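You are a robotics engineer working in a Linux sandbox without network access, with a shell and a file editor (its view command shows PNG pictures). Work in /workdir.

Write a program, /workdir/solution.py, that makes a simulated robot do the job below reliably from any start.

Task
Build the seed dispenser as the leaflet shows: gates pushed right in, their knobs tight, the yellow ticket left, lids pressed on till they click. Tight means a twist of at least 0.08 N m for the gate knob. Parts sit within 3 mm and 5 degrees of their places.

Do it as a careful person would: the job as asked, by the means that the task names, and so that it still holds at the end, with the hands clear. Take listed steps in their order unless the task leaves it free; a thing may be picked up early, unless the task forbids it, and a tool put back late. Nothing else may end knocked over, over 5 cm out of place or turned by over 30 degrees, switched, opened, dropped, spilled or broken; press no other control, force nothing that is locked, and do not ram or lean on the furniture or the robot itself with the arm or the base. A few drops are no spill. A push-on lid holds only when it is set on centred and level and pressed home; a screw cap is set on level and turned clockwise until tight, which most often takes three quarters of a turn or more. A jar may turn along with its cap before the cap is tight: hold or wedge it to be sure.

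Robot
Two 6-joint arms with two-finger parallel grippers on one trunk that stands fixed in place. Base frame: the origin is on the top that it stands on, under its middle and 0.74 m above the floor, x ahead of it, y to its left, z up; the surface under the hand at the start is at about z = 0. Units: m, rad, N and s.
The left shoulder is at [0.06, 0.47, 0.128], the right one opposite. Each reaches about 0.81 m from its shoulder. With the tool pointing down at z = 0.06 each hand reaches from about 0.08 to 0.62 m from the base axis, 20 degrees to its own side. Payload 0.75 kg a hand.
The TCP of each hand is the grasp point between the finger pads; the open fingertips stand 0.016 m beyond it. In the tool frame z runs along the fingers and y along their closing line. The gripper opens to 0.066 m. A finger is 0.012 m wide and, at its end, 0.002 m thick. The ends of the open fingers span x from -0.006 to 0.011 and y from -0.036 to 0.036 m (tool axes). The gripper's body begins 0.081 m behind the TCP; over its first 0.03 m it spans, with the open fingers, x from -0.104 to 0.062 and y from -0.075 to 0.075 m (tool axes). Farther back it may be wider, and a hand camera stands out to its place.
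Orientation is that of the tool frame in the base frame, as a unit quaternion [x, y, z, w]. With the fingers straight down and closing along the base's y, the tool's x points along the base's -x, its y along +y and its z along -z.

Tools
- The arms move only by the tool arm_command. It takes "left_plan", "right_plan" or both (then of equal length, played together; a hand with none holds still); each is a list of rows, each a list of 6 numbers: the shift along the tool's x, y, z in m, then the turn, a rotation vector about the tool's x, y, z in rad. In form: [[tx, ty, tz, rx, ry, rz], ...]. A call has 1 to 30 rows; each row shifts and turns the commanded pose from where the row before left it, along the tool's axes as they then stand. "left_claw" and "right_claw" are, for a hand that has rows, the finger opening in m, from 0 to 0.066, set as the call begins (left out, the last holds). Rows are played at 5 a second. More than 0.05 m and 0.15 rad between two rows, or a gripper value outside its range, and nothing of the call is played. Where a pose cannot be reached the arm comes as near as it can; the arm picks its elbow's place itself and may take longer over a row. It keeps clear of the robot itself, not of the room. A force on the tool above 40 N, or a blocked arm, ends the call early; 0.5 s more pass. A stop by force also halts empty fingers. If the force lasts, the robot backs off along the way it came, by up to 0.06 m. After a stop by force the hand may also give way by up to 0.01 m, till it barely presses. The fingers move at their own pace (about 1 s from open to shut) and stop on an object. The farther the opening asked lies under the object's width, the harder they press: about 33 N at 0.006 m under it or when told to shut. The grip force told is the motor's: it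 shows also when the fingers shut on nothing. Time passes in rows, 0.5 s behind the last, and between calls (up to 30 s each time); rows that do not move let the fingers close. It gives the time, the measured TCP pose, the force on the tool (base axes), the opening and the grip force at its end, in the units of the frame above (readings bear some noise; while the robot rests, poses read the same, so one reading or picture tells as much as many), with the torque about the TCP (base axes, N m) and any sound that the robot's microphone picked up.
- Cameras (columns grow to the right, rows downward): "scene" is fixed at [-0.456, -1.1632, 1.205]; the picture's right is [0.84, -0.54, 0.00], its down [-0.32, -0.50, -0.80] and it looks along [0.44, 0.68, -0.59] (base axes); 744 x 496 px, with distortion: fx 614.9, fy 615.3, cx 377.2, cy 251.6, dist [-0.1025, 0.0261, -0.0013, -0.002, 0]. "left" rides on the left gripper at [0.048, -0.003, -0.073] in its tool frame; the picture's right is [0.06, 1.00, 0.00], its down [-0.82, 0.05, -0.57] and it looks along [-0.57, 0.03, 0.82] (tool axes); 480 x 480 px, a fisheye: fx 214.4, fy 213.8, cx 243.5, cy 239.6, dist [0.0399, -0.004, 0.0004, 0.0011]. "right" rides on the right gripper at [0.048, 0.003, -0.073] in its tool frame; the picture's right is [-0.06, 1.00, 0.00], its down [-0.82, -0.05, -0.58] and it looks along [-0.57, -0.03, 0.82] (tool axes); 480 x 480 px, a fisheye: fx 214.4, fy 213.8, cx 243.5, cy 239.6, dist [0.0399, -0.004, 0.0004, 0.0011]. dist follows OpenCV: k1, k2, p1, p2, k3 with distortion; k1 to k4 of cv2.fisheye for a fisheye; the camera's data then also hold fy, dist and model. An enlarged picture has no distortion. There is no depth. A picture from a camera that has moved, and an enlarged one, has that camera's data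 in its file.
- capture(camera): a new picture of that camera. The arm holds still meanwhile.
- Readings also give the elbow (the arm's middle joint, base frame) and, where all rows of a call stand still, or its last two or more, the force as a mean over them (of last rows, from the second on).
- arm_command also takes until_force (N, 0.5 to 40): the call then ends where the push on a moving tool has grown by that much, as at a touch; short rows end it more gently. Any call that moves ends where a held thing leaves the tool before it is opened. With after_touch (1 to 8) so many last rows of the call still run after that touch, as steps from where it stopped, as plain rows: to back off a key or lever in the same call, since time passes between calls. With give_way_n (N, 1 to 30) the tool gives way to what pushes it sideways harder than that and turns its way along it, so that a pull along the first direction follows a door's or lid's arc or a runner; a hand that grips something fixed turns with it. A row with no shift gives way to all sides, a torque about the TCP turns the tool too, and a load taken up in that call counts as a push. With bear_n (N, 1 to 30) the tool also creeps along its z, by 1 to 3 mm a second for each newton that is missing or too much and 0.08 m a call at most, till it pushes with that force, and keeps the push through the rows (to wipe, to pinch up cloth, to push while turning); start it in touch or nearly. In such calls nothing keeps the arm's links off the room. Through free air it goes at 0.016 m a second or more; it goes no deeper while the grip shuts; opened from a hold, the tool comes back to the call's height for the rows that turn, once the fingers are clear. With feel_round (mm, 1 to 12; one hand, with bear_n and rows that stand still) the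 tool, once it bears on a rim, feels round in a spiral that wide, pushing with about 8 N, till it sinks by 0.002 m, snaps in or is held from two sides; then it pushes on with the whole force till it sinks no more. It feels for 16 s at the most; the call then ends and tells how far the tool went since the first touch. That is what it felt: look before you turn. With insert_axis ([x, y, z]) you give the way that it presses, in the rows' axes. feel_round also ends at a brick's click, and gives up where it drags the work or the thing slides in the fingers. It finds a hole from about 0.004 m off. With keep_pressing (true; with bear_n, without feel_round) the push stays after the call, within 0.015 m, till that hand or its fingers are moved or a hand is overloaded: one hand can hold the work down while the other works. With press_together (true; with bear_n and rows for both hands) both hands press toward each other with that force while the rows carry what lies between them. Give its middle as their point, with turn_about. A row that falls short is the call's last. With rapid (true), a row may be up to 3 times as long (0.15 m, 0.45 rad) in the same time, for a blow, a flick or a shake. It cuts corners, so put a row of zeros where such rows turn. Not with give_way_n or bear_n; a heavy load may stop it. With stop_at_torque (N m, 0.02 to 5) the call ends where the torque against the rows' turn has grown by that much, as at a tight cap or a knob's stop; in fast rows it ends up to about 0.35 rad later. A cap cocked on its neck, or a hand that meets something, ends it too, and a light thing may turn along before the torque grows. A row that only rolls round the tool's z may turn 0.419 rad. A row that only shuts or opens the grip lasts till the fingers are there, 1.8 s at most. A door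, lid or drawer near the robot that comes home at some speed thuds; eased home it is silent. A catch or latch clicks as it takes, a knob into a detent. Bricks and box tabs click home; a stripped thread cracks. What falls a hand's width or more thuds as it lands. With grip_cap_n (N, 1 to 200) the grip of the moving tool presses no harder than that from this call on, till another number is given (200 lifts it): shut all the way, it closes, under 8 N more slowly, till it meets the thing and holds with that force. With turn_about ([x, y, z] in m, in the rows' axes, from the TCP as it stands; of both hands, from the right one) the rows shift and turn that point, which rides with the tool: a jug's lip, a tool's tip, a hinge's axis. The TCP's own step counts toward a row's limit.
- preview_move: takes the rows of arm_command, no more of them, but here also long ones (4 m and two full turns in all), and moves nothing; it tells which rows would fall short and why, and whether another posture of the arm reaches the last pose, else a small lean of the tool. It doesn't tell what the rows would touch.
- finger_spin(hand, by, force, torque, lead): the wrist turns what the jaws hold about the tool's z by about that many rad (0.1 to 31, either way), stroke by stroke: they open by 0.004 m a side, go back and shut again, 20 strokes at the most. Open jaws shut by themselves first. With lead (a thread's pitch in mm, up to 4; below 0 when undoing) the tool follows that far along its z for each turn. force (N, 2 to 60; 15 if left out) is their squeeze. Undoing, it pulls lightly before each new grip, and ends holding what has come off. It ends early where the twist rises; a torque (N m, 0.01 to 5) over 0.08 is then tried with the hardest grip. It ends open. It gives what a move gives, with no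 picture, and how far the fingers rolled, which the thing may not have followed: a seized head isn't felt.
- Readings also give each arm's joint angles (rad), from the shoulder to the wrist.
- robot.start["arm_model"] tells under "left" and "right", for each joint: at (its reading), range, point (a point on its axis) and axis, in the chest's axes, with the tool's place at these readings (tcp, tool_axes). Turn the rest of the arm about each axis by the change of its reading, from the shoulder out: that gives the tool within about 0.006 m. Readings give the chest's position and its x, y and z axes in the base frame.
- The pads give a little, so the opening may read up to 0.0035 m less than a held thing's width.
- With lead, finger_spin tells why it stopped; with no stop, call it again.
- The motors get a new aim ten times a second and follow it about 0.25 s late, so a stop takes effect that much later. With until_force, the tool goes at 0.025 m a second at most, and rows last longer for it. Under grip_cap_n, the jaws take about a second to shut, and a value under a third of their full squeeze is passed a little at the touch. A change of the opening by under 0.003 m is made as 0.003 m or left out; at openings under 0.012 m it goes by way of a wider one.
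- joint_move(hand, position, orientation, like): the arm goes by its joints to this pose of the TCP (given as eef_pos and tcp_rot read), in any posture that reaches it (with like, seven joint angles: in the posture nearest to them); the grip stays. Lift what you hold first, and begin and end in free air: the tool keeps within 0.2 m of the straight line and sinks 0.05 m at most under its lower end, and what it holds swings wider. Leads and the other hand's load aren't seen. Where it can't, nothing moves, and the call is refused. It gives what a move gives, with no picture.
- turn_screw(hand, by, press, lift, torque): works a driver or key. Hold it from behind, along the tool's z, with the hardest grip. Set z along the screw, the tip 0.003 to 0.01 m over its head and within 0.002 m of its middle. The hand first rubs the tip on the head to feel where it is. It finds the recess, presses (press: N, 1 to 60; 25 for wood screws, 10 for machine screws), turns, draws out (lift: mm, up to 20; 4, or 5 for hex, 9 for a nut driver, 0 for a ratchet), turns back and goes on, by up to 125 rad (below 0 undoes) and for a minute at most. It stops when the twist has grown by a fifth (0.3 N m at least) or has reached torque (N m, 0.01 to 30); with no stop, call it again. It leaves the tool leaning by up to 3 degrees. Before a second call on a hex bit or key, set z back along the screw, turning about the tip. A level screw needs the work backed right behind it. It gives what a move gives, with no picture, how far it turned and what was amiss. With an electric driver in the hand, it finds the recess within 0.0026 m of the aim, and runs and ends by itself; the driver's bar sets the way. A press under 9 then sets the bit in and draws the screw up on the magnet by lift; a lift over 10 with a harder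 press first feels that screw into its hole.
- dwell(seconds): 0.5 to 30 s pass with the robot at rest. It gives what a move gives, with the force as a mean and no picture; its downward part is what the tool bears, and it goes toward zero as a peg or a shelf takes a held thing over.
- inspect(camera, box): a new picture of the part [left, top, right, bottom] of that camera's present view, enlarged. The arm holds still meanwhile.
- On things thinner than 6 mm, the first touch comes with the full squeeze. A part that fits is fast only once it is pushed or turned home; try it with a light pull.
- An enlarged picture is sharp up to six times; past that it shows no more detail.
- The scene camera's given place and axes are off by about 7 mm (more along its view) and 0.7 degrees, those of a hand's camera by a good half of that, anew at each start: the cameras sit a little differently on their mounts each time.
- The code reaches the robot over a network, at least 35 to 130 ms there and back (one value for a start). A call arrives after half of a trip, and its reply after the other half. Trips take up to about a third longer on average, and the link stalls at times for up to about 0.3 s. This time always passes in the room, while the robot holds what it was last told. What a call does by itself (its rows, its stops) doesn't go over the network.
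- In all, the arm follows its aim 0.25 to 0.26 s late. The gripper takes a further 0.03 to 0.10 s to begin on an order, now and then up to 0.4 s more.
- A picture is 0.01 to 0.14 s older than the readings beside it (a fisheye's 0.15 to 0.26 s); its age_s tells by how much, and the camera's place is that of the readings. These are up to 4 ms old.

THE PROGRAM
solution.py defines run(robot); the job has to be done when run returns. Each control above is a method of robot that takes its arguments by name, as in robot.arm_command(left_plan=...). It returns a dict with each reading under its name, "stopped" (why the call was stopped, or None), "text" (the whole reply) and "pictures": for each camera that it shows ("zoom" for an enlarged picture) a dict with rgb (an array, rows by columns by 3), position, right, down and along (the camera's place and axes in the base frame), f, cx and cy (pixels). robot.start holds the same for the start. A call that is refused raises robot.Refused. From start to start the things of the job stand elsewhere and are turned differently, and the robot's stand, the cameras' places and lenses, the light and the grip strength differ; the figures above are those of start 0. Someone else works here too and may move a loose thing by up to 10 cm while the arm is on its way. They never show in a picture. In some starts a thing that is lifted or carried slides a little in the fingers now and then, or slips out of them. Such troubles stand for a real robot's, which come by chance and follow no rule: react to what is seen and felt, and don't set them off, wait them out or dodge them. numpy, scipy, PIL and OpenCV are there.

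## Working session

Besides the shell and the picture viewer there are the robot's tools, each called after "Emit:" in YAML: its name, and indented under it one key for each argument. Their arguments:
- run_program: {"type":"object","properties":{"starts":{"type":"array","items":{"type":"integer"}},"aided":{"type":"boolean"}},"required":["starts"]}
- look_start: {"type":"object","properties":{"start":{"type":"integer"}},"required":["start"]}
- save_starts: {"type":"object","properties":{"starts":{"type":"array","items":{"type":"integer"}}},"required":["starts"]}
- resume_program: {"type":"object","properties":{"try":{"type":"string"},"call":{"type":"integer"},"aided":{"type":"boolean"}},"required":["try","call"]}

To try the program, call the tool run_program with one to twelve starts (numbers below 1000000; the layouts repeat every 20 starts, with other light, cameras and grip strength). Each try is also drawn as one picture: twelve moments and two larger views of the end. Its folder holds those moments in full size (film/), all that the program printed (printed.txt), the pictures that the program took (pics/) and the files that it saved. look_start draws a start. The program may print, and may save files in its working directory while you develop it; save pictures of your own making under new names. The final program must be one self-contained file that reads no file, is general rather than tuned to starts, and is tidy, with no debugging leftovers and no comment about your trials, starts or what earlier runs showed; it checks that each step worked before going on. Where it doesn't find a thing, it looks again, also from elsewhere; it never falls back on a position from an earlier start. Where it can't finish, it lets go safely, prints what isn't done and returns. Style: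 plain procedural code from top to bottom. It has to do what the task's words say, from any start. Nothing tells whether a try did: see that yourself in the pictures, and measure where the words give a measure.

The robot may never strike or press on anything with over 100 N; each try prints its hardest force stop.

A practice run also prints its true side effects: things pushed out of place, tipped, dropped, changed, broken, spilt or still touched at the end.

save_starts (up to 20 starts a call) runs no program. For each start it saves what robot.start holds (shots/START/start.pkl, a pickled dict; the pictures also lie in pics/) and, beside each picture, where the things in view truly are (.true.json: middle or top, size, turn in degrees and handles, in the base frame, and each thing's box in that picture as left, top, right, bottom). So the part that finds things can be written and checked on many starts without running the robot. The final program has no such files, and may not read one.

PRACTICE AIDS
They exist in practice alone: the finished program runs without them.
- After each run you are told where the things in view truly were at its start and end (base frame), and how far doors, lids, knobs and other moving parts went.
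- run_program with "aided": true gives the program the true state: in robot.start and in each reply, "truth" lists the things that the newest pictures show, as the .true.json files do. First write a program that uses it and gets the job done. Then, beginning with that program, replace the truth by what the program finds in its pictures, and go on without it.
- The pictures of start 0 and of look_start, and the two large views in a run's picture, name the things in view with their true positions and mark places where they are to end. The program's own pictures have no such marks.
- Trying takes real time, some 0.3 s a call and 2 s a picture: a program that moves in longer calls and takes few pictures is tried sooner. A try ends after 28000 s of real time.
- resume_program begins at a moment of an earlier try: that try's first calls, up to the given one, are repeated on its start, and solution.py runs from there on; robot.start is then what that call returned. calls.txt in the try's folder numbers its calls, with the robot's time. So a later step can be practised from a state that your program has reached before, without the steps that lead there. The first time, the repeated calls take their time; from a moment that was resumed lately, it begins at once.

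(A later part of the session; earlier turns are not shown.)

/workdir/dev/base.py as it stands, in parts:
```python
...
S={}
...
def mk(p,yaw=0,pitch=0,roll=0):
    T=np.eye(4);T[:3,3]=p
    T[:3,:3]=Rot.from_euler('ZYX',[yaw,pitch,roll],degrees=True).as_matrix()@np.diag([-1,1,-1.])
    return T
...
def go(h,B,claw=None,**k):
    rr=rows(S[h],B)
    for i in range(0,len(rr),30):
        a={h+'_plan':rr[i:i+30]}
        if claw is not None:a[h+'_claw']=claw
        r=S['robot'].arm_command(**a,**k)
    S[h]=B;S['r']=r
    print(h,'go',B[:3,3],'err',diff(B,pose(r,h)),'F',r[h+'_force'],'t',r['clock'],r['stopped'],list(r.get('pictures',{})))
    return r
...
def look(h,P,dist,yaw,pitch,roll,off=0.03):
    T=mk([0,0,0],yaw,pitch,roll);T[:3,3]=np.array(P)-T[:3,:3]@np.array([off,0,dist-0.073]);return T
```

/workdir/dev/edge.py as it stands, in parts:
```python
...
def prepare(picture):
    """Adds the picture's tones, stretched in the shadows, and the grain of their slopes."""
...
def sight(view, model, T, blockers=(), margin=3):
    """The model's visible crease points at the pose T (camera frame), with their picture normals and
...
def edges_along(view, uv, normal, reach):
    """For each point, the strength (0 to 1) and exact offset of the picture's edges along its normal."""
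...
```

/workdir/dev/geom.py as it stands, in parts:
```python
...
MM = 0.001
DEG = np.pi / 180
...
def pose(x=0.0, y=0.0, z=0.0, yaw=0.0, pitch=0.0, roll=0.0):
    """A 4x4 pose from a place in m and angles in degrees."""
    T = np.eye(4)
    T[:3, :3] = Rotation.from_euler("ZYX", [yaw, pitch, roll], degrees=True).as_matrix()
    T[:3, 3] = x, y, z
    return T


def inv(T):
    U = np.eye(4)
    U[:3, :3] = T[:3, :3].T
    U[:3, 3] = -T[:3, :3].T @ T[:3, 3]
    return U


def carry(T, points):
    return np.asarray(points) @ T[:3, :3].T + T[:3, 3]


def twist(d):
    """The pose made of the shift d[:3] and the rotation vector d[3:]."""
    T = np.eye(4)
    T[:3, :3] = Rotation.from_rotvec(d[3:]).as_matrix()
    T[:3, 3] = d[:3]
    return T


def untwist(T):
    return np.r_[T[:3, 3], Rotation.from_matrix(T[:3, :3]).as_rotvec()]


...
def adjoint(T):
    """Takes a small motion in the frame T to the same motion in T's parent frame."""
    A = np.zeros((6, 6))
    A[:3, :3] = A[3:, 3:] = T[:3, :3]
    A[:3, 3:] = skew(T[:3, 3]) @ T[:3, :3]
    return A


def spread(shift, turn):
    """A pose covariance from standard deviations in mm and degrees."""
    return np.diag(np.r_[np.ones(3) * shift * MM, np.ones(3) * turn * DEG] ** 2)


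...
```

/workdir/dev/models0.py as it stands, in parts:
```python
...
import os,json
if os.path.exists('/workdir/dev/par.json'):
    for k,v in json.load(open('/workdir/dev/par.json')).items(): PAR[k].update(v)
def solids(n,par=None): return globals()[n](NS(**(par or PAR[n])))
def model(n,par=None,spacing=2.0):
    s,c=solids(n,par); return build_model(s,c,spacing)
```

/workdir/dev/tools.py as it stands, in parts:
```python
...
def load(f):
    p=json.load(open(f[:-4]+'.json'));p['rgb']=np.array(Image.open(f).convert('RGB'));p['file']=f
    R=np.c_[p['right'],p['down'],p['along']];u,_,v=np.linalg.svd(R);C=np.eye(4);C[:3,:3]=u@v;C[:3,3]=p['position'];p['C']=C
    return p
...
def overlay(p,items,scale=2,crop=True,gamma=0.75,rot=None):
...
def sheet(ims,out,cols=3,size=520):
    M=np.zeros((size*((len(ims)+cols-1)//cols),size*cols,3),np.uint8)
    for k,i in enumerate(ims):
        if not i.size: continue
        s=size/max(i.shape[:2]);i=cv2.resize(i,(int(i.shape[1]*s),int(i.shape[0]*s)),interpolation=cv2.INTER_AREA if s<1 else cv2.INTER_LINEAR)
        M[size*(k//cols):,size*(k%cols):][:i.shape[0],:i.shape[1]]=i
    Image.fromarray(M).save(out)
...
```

View /tmp/a.png

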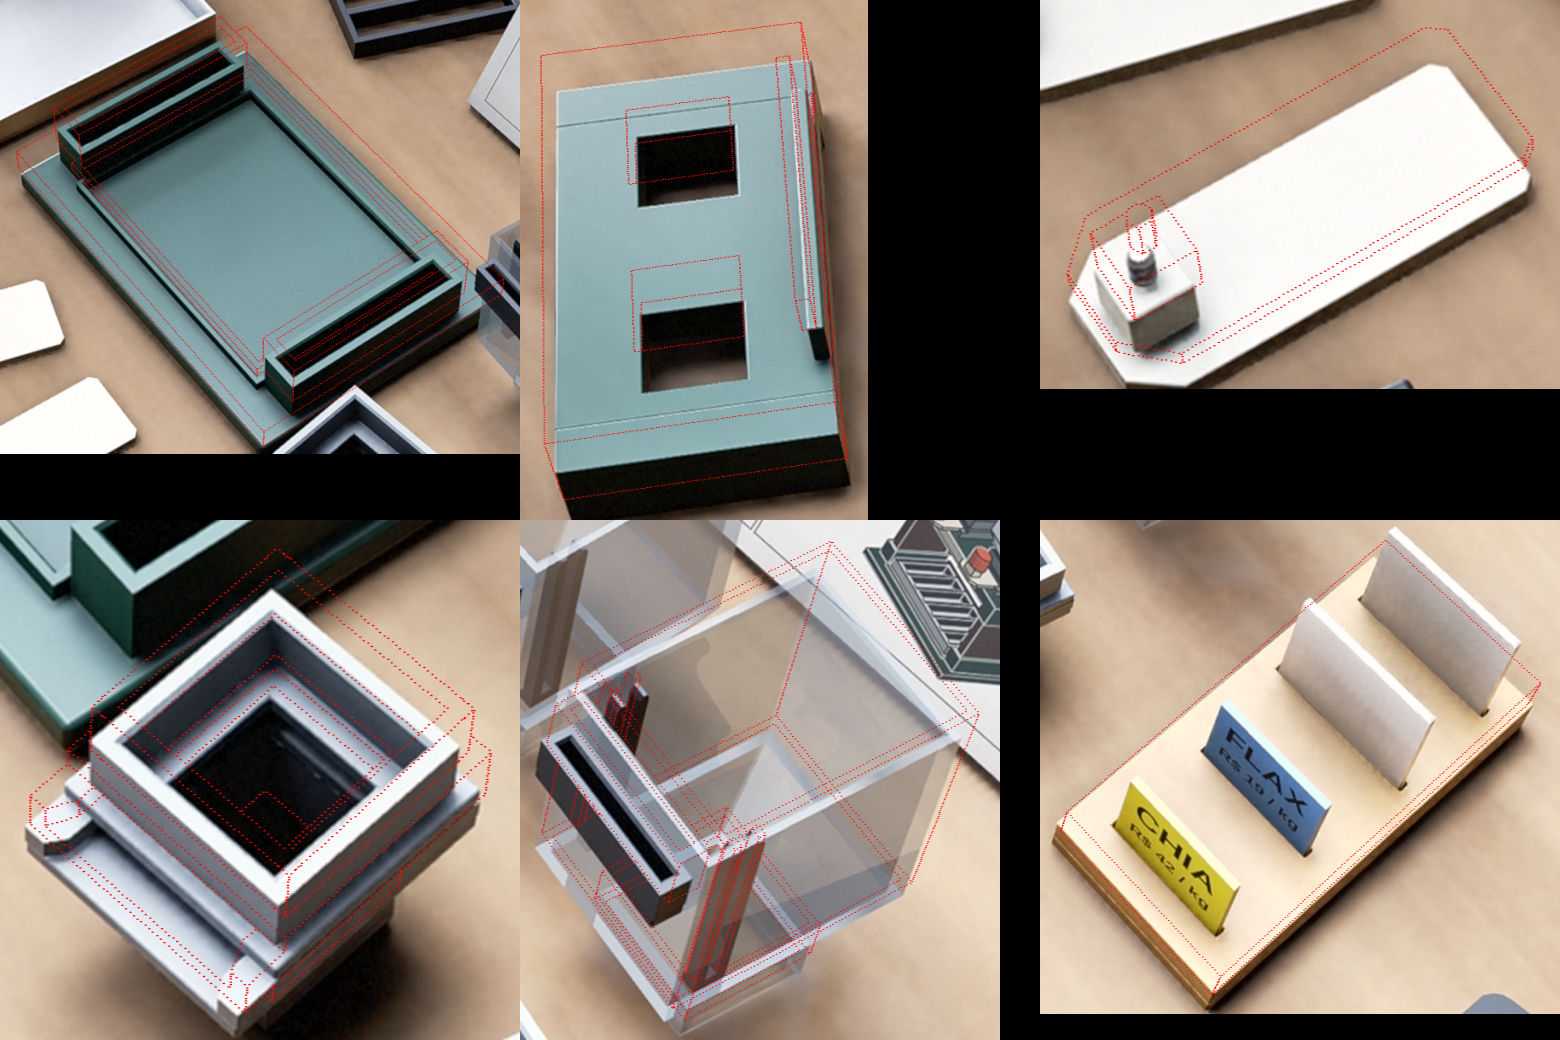

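```bash
cd /workdir/dev; cat >> edge.py <<'E'


def gather(views, model, T, blockers):
    """sight() for several views, whose entry 'eye' is the camera's pose in the frame of T."""
    return [sight(v, model, inv(v["eye"]) @ T, [(m, inv(v["eye"]) @ U) for m, U in blockers]) for v in views]


def measure(views, seen, reach):
    found = [edges_along(v, s["uv"], s["normal"], reach) for v, s in zip(views, seen) if len(s["uv"])]
    weight = np.concatenate([s["weight"] for s in seen])
    return np.vstack([f[0] for f in found]) * weight[:, None], np.vstack([f[1] for f in found]), weight


def attraction(strength, offset, width):
    """For each place along a point's normal: how well the best edge nearby suits, and where it is."""
    span = int(2.5 * width) + 1
    size = strength.shape[1]
    padded = np.pad(strength, ((0, 0), (span, span)))
    where = np.pad(offset, ((0, 0), (span, span)))
    best, power, target = np.zeros_like(strength), np.zeros_like(strength), np.zeros_like(offset)
    for k in range(2 * span + 1):
        value = padded[:, k:k + size] * np.float32(np.exp(-0.5 * ((k - span) / width) ** 2))
        better = value > best
        best = np.where(better, value, best)
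        power = np.where(better, padded[:, k:k + size], power)
        target = np.where(better, where[:, k:k + size], target)
    return power, target


def settle(A, strength, offset, z, widths, keep, centre=0):
    """Moves many guesses z (whitened pose changes) to their nearest fits; the best come first."""
    rows = np.arange(len(A))
    reach = strength.shape[1] // 2
    outer = (A[:, :, None] * A[:, None, :]).reshape(len(A), -1)
    share = min(1.0, 60 / len(A))
    for width, count in zip(widths, keep):
        power, target = attraction(strength, offset, width)
        for step in range(5):
            s = z @ A.T
            cell = np.rint(s + reach).astype(int).clip(0, 2 * reach)
            aim = target[rows, cell]
            w = power[rows, cell] * np.exp(-0.5 * ((aim - s) / width) ** 2) * share
            score = w.sum(1) - 0.25 * ((z + centre) ** 2).sum(1)
            if step in (0, 4):
                order = np.argsort(-score)[:count]
                z, w, aim, score = z[order], w[order], aim[order], score[order]
            if step < 4:
                w = w / width ** 2
                H = (w @ outer).reshape(len(z), A.shape[1], -1) + np.eye(A.shape[1])
                z = np.linalg.solve(H, ((w * aim) @ A - centre)[:, :, None])[:, :, 0]
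    return z, score, H[0]


def polish(views, model, T, prior, root, blockers):
    """The nearest fit to T, its covariance, and how much of the model it finds in the pictures."""
    for widths in ((2.0, 1.2), (1.0, 0.7)):
        seen = gather(views, model, T, blockers)
        J = np.vstack([s["J"] for s in seen])
        if len(J) < 12:
            return {"pose": T, "cov": root @ root.T, "match": 0.0, "score": 0.0, "count": len(J)}
        strength, offset, weight = measure(views, seen, 6)
        centre = np.linalg.solve(root, untwist(inv(prior) @ T))
        z, score, H = settle(J @ root, strength, offset, np.zeros((1, 6)), widths, (1, 1), centre)
        T = T @ twist(root @ z[0])
    near = (strength * np.exp(-0.5 * (offset - (J @ root @ z[0])[:, None]) ** 2)).max(1)
    match = near.sum() / weight.sum()
    return {"pose": T, "cov": root @ np.linalg.inv(H) @ root.T, "match": match, "count": len(J),
            "score": 60 * match - 0.25 * ((centre + z[0]) ** 2).sum()}


def fit(views, model, prior, cov, blockers=()):
    """The model's pose that suits the pictures best, near a prior pose with the covariance cov (model axes)."""
    root = np.linalg.cholesky(cov + 1e-12 * np.eye(6))
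    seen = gather(views, model, prior, blockers)
    total = sum(len(s["uv"]) for s in seen)
    if total < 12:
        return {"pose": prior, "cov": cov, "match": 0.0, "score": 0.0, "count": total}
    dice = np.random.default_rng(0)
    for s in seen:
        chosen = dice.random(len(s["uv"])) < 400 / total
        s.update({key: value[chosen] for key, value in s.items()})
    A = np.vstack([s["J"] for s in seen]) @ root
    blur = np.percentile(np.linalg.norm(A, axis=1), 80)
    strength, offset, _ = measure(views, seen, int(np.clip(3 * blur, 6, 90)))
    width = float(np.clip(blur / 5, 1.5, 5))
    z = dice.normal(size=(5000 if blur > 4 else 300, 6)) * 1.2
    z[0] = 0
    z = settle(A.astype(np.float32), strength, offset, z.astype(np.float32), (width, 0.6 * width + 0.4, 1.2), (300, 100, 60))[0]
    starts = []
    for guess in z:
        if len(starts) < 3 and all(np.sqrt(np.mean((A @ (guess - other)) ** 2)) > 1.5 for other in starts):
            starts.append(guess)
    fits = [polish(views, model, prior @ twist(root @ guess), prior, root, blockers) for guess in starts]
    return max(fits, key=lambda f: f["score"])
E
cat > pfit.py <<'E'
from tools import *; from models0 import *; from edge import *
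import pickle
def pfit(name,obs,fixed=(),iters=((3,2),(2,1.5),(2,1),(1.2,1),(1,.7),(.8,.5),(.7,.5),(.7,.3)),save=True):
    par=dict(PAR[name]);keys=[k for k in par if k not in fixed]
    for width,damp in iters:
        m=model(name,par,1.5);src=m['source']
        def pts(pp):
            s,c=solids(name,pp);ev=[np.array(x,float)*MM for x in s+c]
            return np.array([ev[k][i]*(1-t)+ev[k][j]*t for k,i,j,t in src])
        dP=np.array([(pts({**par,k:par[k]+.01})-m['points'])/.01 for k in keys]).reshape(len(keys),len(src),3)
        n=len(keys)+6*len(obs);H=np.zeros((n,n));g=np.zeros(n);ms=[]
        for o,(v,T) in enumerate(obs):
            s=sight(v,m,T)
            st,of=edges_along(v,s['uv'],s['normal'],9);val=st*np.exp(-.5*(of/width)**2);b=val.argmax(1);r=of[np.arange(len(b)),b];w=val.max(1)*s['weight']/width**2*min(1,100/len(b))
            J=np.zeros((len(b),n));J[:,:len(keys)]=np.einsum('knd,nd->nk',dP[:,s['index']],s['J'][:,:3]);J[:,len(keys)+6*o:][:,:6]=s['J']
            H+=J.T@(J*w[:,None]);g+=J.T@(w*r);ms.append((st*np.exp(-.5*of**2)).max(1).mean())
        H+=np.diag(np.r_[np.ones(len(keys))/damp**2,np.tile([1/.005**2]*3+[1/.02**2]*3,len(obs))])
        d=np.linalg.solve(H,g);sd=np.sqrt(np.diag(np.linalg.inv(H)))
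        for i,k in enumerate(keys): par[k]+=d[i]
        for o in range(len(obs)): obs[o][1]=obs[o][1]@twist(d[len(keys)+6*o:][:6])
    print(name,' '.join('%s=%.1f%s'%(k,par[k],'?' if sd[i]>.2 else '') for i,k in enumerate(keys)),np.round(ms,2))
    PAR[name]=par
    if save:
        allp=json.load(open('/workdir/dev/par.json')) if os.path.exists('/workdir/dev/par.json') else {}
        allp[name]=par;json.dump(allp,open('/workdir/dev/par.json','w'))
    return obs
def init(name,files,W,cov=None):
    obs=[];m=model(name)
    for f in files:
        v=prepare(load(f));v['eye']=v['C'];scene=v['rgb'].shape[1]>480
        A=adjoint(inv(W)@v['C']);c=A@(spread(6,.6) if scene else spread(4,2))@A.T+(spread(1,1) if cov is None else cov)
        r=fit([v],m,W,c);r=fit([v],m,r['pose'],c*.1);obs.append([v,inv(v['C'])@r['pose']])
    return obs
E
cat > t2.py <<'E'
from pfit import *; from t1 import W,D
import time
W['lid']=pose(.211,-.129,0,2);W['panel']=pose(.469,.39,.006,23)
L=dict(foot=[6,18,21],bracket=[7,23,25,28,30,32],pan=[8,35,37,39],grid=[9,42],gate=[11,51,53,56,58],spout=[12,62,64],hopper=[13,66,69],lid=[15,16,78,80,83,85],rack=[14,71,73,76])
ims=[]
for n in sys.argv[1:]:
    t=time.time();obs=init(n,[D+'%03d_zoom.png'%k for k in L[n]],W[n]);print(time.time()-t)
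    obs=pfit(n,obs,save=False);m=model(n,spacing=1)
    ims+=[overlay(v,[(m,T)],2) for v,T in obs][:3]
sheet(ims,'/tmp/a.png')
E
python3 t2.py foot bracket spout
```

```text
0.6502981185913086
foot h=11.7 sx=-0.0 sy=84.7 so=99.4? sw=21.1 si=92.4? sj=13.1 rx=0.1 ro=107.9 rw=148.5? ri=103.3 rj=141.7? rh=17.3 [0.71 0.73 0.61]
1.0280406475067139
bracket h0=-18.7 h1=19.1 y0=26.2 y1=60.0 d0=16.4? d1=32.3 e=74.9? l0=40.5 l1=44.2 ly=59.5? [0.49 0.52 0.65 0.52 0.6  0.59]
0.6356303691864014
spout t=36.0 h=28.2 z1=35.5 z2=38.9 z3=44.8 z4=48.7 c=49.2 cy=49.2 ci=42.9 cj=42.2 stop=25.0? m=22.7? mx=-32.7? g=20.2 [0.67 0.27 0.68]
```

View /tmp/a.png

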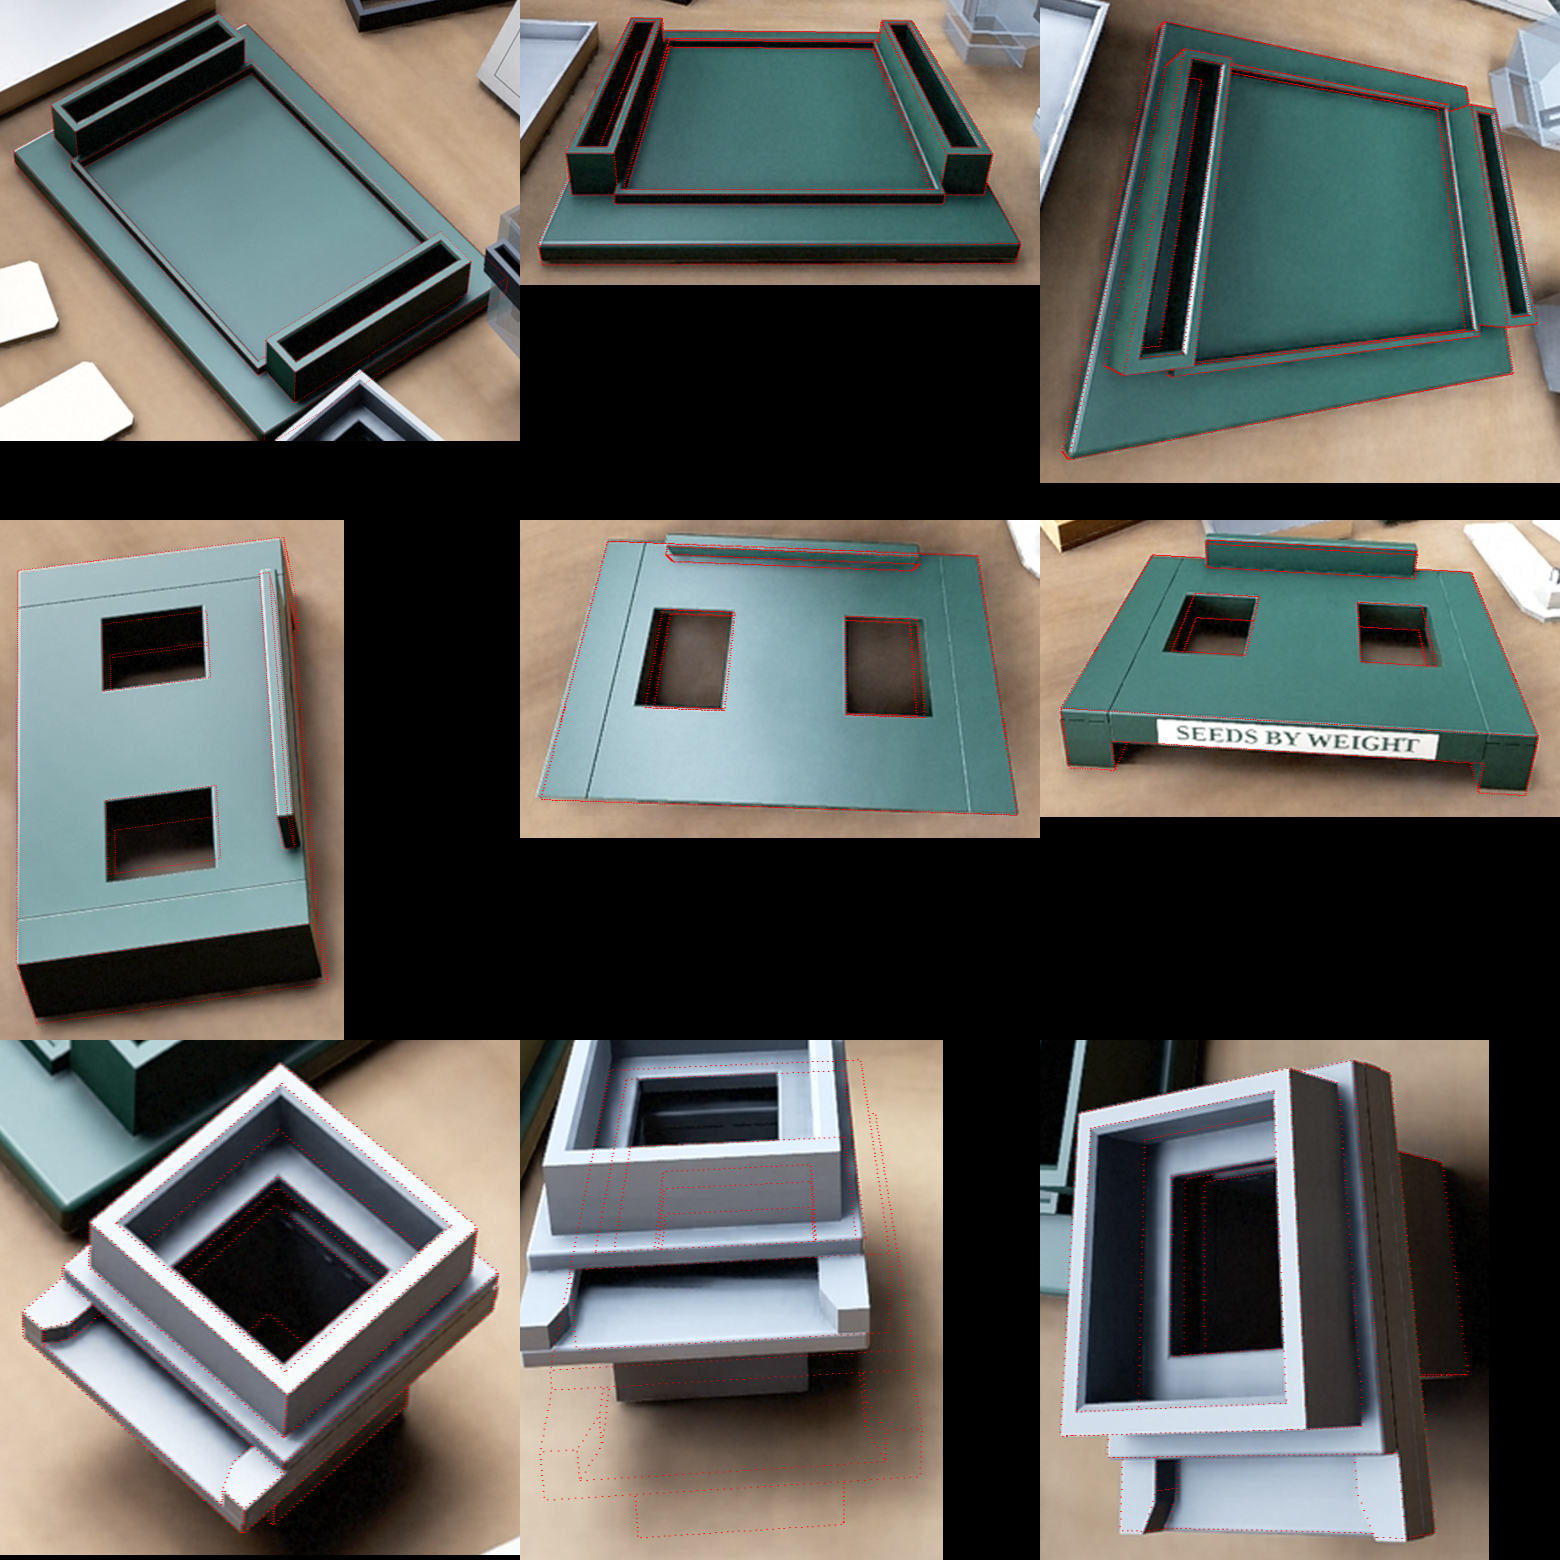

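```bash
cd /workdir/dev; cat >> edge.py <<'E'


def edge_maps(view, cell):
    """For eight directions, how near each place of the picture lies to an edge that runs that way.
    The maps are coarser than the picture by the factor cell."""
    shrink = max(1.0, cell / 2.5)
    tone = view["tone"]
    if shrink > 1:
        tone = cv2.resize(tone, None, fx=1 / shrink, fy=1 / shrink, interpolation=cv2.INTER_AREA)
    gx, gy = cv2.Sobel(tone, cv2.CV_32F, 1, 0, scale=0.125), cv2.Sobel(tone, cv2.CV_32F, 0, 1, scale=0.125)
    xx, yy, xy = [cv2.GaussianBlur(p.sum(2), (0, 0), 0.8) for p in (gx * gx, gy * gy, gx * gy)]
    power = np.hypot(xx - yy, 2 * xy)
    angle = 0.5 * np.arctan2(2 * xy, xx - yy)
    strength = power / (power + max(0.025, 4 * view["grain"]) ** 2)
    radius = cell / shrink
    disc = cv2.getStructuringElement(cv2.MORPH_ELLIPSE, (2 * int(0.5 * radius + 0.5) + 1,) * 2)
    maps = []
    for k in range(8):
        near = cv2.dilate(strength * np.cos(angle - k * np.pi / 8) ** 16, disc)
        near = cv2.GaussianBlur(near, (0, 0), 0.6 * radius) - 0.6 * cv2.GaussianBlur(near, (0, 0), 4 * radius)
        maps.append(np.pad(near[1:-1, 1:-1], 1))
    return np.array(maps), shrink


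def sweep(view, model, around, reach, turn, step=0.003, most=6):
    """Likely poses of a model that is shifted by up to reach (along x and y) and turned by up to
    turn degrees from the pose around, staying on its level."""
    back = inv(view["eye"])
    depth = max(0.05, carry(back, around[:3, 3])[2])
    maps, shrink = edge_maps(view, step * view["f"] / depth)
    rows, columns = maps.shape[1:]
    grid = np.stack(np.meshgrid(*[np.arange(-r, r + step / 2, step) for r in np.ones(2) * reach]), -1)
    shifts = (grid.reshape(-1, 2) @ back[:3, :2].T).astype(np.float32)
    radius = np.percentile(np.linalg.norm(model["points"][:, :2], axis=1), 80)
    count = int(np.ceil(turn * DEG * radius / (1.3 * step)))
    found = []
    wide = dict(view, f=1.0, cx=50.0, cy=50.0, rgb=np.empty((100, 100, 0)))
    for yaw in np.linspace(-turn, turn, 2 * count + 1):
        T = pose(*around[:3, 3]) @ pose(yaw=yaw) @ pose(*-around[:3, 3]) @ around
        seen = sight(wide, model, back @ T)
        usable = np.flatnonzero(seen["weight"] > 0.4)
        if len(usable) < 8:
            continue
        chosen = usable[np.linspace(0, len(usable) - 1, min(len(usable), 130)).astype(int)]
        layer = np.rint(np.arctan2(seen["normal"][chosen, 1], seen["normal"][chosen, 0]) * 8 / np.pi).astype(int) % 8
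        X = carry(back @ T, model["points"][seen["index"][chosen]]).astype(np.float32)
        scale = np.float32(view["f"] / shrink) / (X[:, 2:] + shifts[:, 2]).clip(0.01)
        u = ((X[:, :1] + shifts[:, 0]) * scale + np.float32((view["cx"] + 0.5) / shrink)).clip(0, columns - 1)
        v = ((X[:, 1:2] + shifts[:, 1]) * scale + np.float32((view["cy"] + 0.5) / shrink)).clip(0, rows - 1)
        cells = (layer[:, None].astype(np.int32) * rows + v.astype(np.int32)) * columns + u.astype(np.int32)
        score = maps.ravel()[cells].mean(0).reshape(grid.shape[:2])
        for i, j in np.argwhere((score == cv2.dilate(score, np.ones((5, 5)))) & (score > 0.6 * score.max())):
            found.append((score[i, j], pose(*grid[i, j]) @ T))
    best = []
    for score, T in sorted(found, key=lambda f: -f[0]):
        if all(np.linalg.norm(untwist(inv(T) @ other) * [1, 1, 1, radius, radius, radius]) > 3 * step for other in best):
            best.append(T)
            if len(best) == most:
                break
    return best
E
python3 - <<'E'
s=open('pfit.py').read()
i=s.index('def init(')
s=s[:i]+'''def init(name,files,W,reach=0.035,turn=8):
    obs=[];m=model(name)
    for f in files:
        v=prepare(load(f));v['eye']=v['C'];scene=v['rgb'].shape[1]>480
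        c=spread((3,3,6),(.6,.6,2)) if scene else spread((3,3,6),(3,3,2))
        r=max([fit([v],m,T,c) for T in sweep(v,m,W,reach,turn,most=3)],key=lambda r:r['match']);r=fit([v],m,r['pose'],c*.3);obs.append([v,inv(v['C'])@r['pose']])
    return obs
'''
open('pfit.py','w').write(s)
E
cat > t3.py <<'E'
from pfit import *; from t1 import W,D
import time
W['lid']=pose(.211,-.129,0,2);W['panel']=pose(.469,.39,.006,23)
L=dict(foot=[6,18,21],bracket=[7,23,25,28,30,32],pan=[8,35,37,39],grid=[9,42],gate=[11,51,53,56,58],spout=[12,62,64],hopper=[13,66,69],lid=[15,16,78,80,83,85],panel=[10,44,46,49])
PAR['bracket'].update(y0=25,y1=63,h0=-19,h1=19);PAR['lid'].update(a=73,b=55,pa=66,pb=48,ha=30,hb=7)
for n in L:
    t=time.time();obs=init(n,[D+'%03d_zoom.png'%k for k in L[n]],W[n],reach=.02 if n=='panel' else .035);print(time.time()-t)
    obs=pfit(n,obs,save=False)
    for v,T in obs:
        Ct=W[n]@inv(T);print('   ',v['file'][-12:-9],'cam err mm/deg (base)',((Ct[:3,3]-v['C'][:3,3])*1000).round(1),np.degrees(Rotation.from_matrix(Ct[:3,:3]@v['C'][:3,:3].T).as_rotvec()).round(1))
E
python3 t3.py
```

```text
1.8109312057495117
foot h=11.7 sx=-0.2 sy=84.3 so=99.5? sw=21.0 si=92.6? sj=13.1 rx=-0.2 ro=107.5? rw=148.9? ri=103.1 rj=142.5? rh=16.9 [0.56 0.71 0.62]
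    006 cam err mm/deg (base) [ 24.6 -26.5  -8.6] [2.1 1.1 0.6]
    018 cam err mm/deg (base) [-11.    6.8  -2.1] [ 0.7  0.8 -1.5]
    021 cam err mm/deg (base) [-12.8  -3.1  -0.9] [ 0.3 -3.4 -1.9]
2.301318645477295
bracket h0=-18.7 h1=18.9 y0=26.7 y1=63.4 d0=16.2? d1=31.9 e=74.6? l0=41.9 l1=44.5 ly=58.9? [0.54 0.55 0.57 0.66 0.6  0.64]
    007 cam err mm/deg (base) [ -1.1 -12.1  -6. ] [ 1.3 -0.4  0.3]
    023 cam err mm/deg (base) [-7.5 -7.5  8.4] [ 0.1 -0.4 -1.6]
    025 cam err mm/deg (base) [-7.2  3.5  6.8] [ 1.3  3.  -1.4]
    028 cam err mm/deg (base) [-12.6   9.1   3.4] [-1.6  0.9 -2.2]
    030 cam err mm/deg (base) [-9.  -1.3  5. ] [ 0.5 -2.6 -1.6]
    032 cam err mm/deg (base) [-4.9  5.7  2.1] [-2.8  1.2 -1.4]
1.6727073192596436
pan i=95.7 j=135.4 f=2.0? [0.67 0.85 0.7  0.61]
    008 cam err mm/deg (base) [-9.8 16.  12.4] [-0.5 -0.6 -0.3]
    035 cam err mm/deg (base) [-12.    1.3  -1. ] [-1.   0.8 -2.9]
    037 cam err mm/deg (base) [-6.3 -2.2 -3.6] [ 0.2  1.1 -1.2]
    039 cam err mm/deg (base) [-14.   -3.8   4.7] [ 1.2 -3.  -1.4]
0.7597794532775879
grid i=86.1? j=126.8? pitch=21.1 b=4.2 bh=13.3 [0.68 0.59]
    009 cam err mm/deg (base) [-14.2  40.6  31.6] [-1.9 -0.3 -1. ]
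    042 cam err mm/deg (base) [-8.1  3.9 -1.4] [-0.5  0.4 -0.9]
1.1319472789764404
gate a=11.9 ax=-39.0 bx=46.2? b=16.8? t=3.7 px=-36.1 pw=15.7 pv=15.2 ph=17.1 r=3.0 [0.65 0.77 0.66 0.7  0.72]
    011 cam err mm/deg (base) [-7.1 -5.1 14.7] [ 0.2 -0.4 -0.1]
    051 cam err mm/deg (base) [-10.7   0.4   2.5] [-0.1 -0.4 -1.8]
    053 cam err mm/deg (base) [-6.4 -3.4 -2. ] [ 1.5  2.2 -1.1]
    056 cam err mm/deg (base) [-11.   -3.2   1. ] [ 0.6 -3.3 -1.2]
    058 cam err mm/deg (base) [-8.3 -2.2  4.8] [-1.3 -0.  -1.8]
1.0354056358337402
spout t=35.8 h=28.2 z1=35.9 z2=39.3 z3=45.1 z4=48.7 c=49.1 cy=49.0 ci=42.8 cj=41.3 stop=25.0? m=23.0 mx=-33.8? g=20.3 [0.53 0.7  0.67]
    012 cam err mm/deg (base) [19.6 -1.9 14. ] [-0.   1.   0.6]
    062 cam err mm/deg (base) [ -1.2 -16.    2.3] [-1.4  3.9  0.6]
    064 cam err mm/deg (base) [ 3.1 -4.3  5.1] [ 1.9 -1.4  1.1]
1.3802659511566162
hopper k0=-46.2 x0=-36.5 x1=38.6 kw=52.5? ki=4.3? kj=45.3? kz0=91.3? kz1=108.5 c0=-29.0? c1=-28.3 c2=-23.1 c3=-21.3 cy=23.1 cz0=40.0? cz1=104.3? i=72.1? j=54.1 zb=35.8? nx=-0.1 n=41.2? ny=41.2? ni=36.4? nj=37.5? zn=15.7? [0.3  0.37 0.43]
    013 cam err mm/deg (base) [10.8 18.5  2.1] [-0.9  0.2 -0.2]
    066 cam err mm/deg (base) [-9.7 -6.  18.2] [0.1 5.3 0.6]
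    069 cam err mm/deg (base) [ -2.7 -12.2   6.6] [ 3.  -2.1  0.9]
0.9795882701873779
lid a=73.2 b=55.3 z0=7.7 z1=9.4 pa=67.2? pb=48.0? ha=30.0 hb=7.0 z2=24.3 [0.61 0.62 0.77 0.64 0.74 0.64]
    015 cam err mm/deg (base) [11.7 -2.1 -4.2] [0.1 0.3 1.3]
    016 cam err mm/deg (base) [12.6 -7.4 -5.8] [0.4 0.3 1.4]
    078 cam err mm/deg (base) [  0.4 -11.9   0.4] [1.4 3.2 2.9]
    080 cam err mm/deg (base) [ -1.1 -13.6  -1.5] [-3.   4.9  0.7]
    083 cam err mm/deg (base) [-1.1  2.6 -0.8] [-0.8 -1.8  1.5]
    085 cam err mm/deg (base) [-2.9 -4.7  1. ] [2.9 2.3 3.2]
0.9627282619476318
panel  [0.61 0.55 0.79 0.47]
    010 cam err mm/deg (base) [15.  -8.1 26.9] [-0.1  0.6  0.7]
    044 cam err mm/deg (base) [-3.9 -0.2  3. ] [-1.8  1.1 -2.8]
    046 cam err mm/deg (base) [-6.8 -3.  -2. ] [ 0.3  1.6 -1.2]
    049 cam err mm/deg (base) [-9.8 -8.7  3. ] [ 2.9 -2.1 -1.2]
```

```bash
cd /workdir; cat dev/base.py > solution.py; cat >> solution.py <<'E'
def run(robot):
    init(robot);log=[]
    go('right',mk([0.34,-0.09,0.26]));go('right',mk([0.25,-0.45,0.26]))
    rng=np.random.default_rng(1)
    def shot(h,tag):
        robot.dwell(seconds=0.5) if tag=='dw' else None
        r=robot.inspect(camera=h,box=[125,40,355,260]);p=r['pictures']['zoom']
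        log.append(dict(h=h,tag=tag,cmd=S[h].copy(),r={k:v for k,v in S['r'].items() if k!='pictures'},p=p))
    for h,P0 in(('left',[.34,.17,0]),('right',[.33,-0.06,0])):
        n=0
        while n<(22 if h=='left' else 12):
            s=1 if h=='left' else -1
            T=look(h,np.array(P0)+np.r_[rng.uniform(-.05,.05,2),0],rng.uniform(.23,.36),rng.uniform(-70,30)*s,rng.uniform(-45,10),rng.uniform(-40,10)*s,off=.01)
            if reach(h,T)>.59 or T[2,3]<.16: continue
            n+=1;go(h,T);shot(h,'rand')
        if h=='left':
            for T in(mk([.36,.14,.17],0,-30,0),mk([.33,.16,.17])):
                go(h,T);shot(h,'base')
                for d in([.005,0,0],[-.005,0,0],[0,.005,0],[0,-.005,0],[0,0,.02],[0,0,-.02]):
                    U=T.copy();U[:3,3]+=d;go(h,U);go(h,T);shot(h,'back%s'%d)
                for d in([.1,0,0],[-.1,0,0],[0,.1,0],[0,-.1,0],[0,0,.1],[0,0,-.1]):
                    U=T.copy();U[:3,:3]=T[:3,:3]@Rot.from_rotvec(d).as_matrix();go(h,U);go(h,T);shot(h,'rot%s'%d)
            go('left',mk([0.25,0.45,0.26]))
    pickle.dump((log,{k:v for k,v in robot.start.items()}),open('log.pkl','wb'))
E
sed -i "s/    print(h,'go'/    if S.get('v'): print(h,'go'/" solution.py dev/base.py
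```

```text
(no output)
```

Emit:
run_program:
  starts: [1]

```text
start 1: the program ran to its end; ended at 106 s after 147 calls; force stops 0; side effects: none; picture: runs/006_start1/film.png
truly, at the start (base frame, m): dispenser foot middle [0.421, 0.105, 0.018], turned -88.0 degrees; bin bracket middle [0.247, 0.308, 0.024], turned -114.0 degrees; spill pan middle [0.415, 0.282, 0.009], turned 0.0 degrees; spill grid middle [0.6, 0.226, 0.007], turned -109.0 degrees; side panel middle [0.451, 0.434, 0.062], turned -67.0 degrees; spout housing middle [0.361, -0.05, 0.032], turned -80.0 degrees; slide gate middle [0.273, 0.138, 0.014], turned -105.0 degrees; seed hopper middle [0.489, -0.049, 0.058], turned -91.0 degrees; hopper pane middle [0.449, -0.253, 0.037], turned -86.0 degrees; chia price ticket middle [0.37, -0.258, 0.029], turned -86.0 degrees; side panel middle [0.469, 0.39, 0.062], turned -67.0 degrees; spout housing middle [0.367, -0.147, 0.032], turned -98.0 degrees; slide gate middle [0.268, 0.064, 0.014], turned -90.0 degrees; seed hopper middle [0.469, -0.141, 0.058], turned -96.0 degrees; hopper pane middle [0.489, -0.25, 0.037], turned -86.0 degrees; flax price ticket middle [0.41, -0.256, 0.029], turned -86.0 degrees
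truly, at the end (base frame, m): dispenser foot middle [0.421, 0.105, 0.018], turned -88.0 degrees; bin bracket middle [0.247, 0.308, 0.024], turned -114.0 degrees; spill pan middle [0.415, 0.282, 0.009], turned 0.0 degrees; spill grid middle [0.6, 0.226, 0.007], turned -109.0 degrees; side panel middle [0.451, 0.434, 0.062], turned -67.0 degrees; spout housing middle [0.361, -0.05, 0.032], turned -80.0 degrees; slide gate middle [0.273, 0.138, 0.014], turned -105.0 degrees; seed hopper middle [0.489, -0.049, 0.058], turned -91.0 degrees; hopper pane middle [0.449, -0.253, 0.037], turned -86.0 degrees; chia price ticket middle [0.37, -0.258, 0.029], turned -86.0 degrees; side panel middle [0.469, 0.39, 0.062], turned -67.0 degrees; spout housing middle [0.367, -0.147, 0.032], turned -98.0 degrees; slide gate middle [0.268, 0.064, 0.014], turned -90.0 degrees; seed hopper middle [0.469, -0.141, 0.058], turned -96.0 degrees; hopper pane middle [0.489, -0.25, 0.037], turned -86.0 degrees; flax price ticket middle [0.41, -0.256, 0.029], turned -86.0 degrees
```

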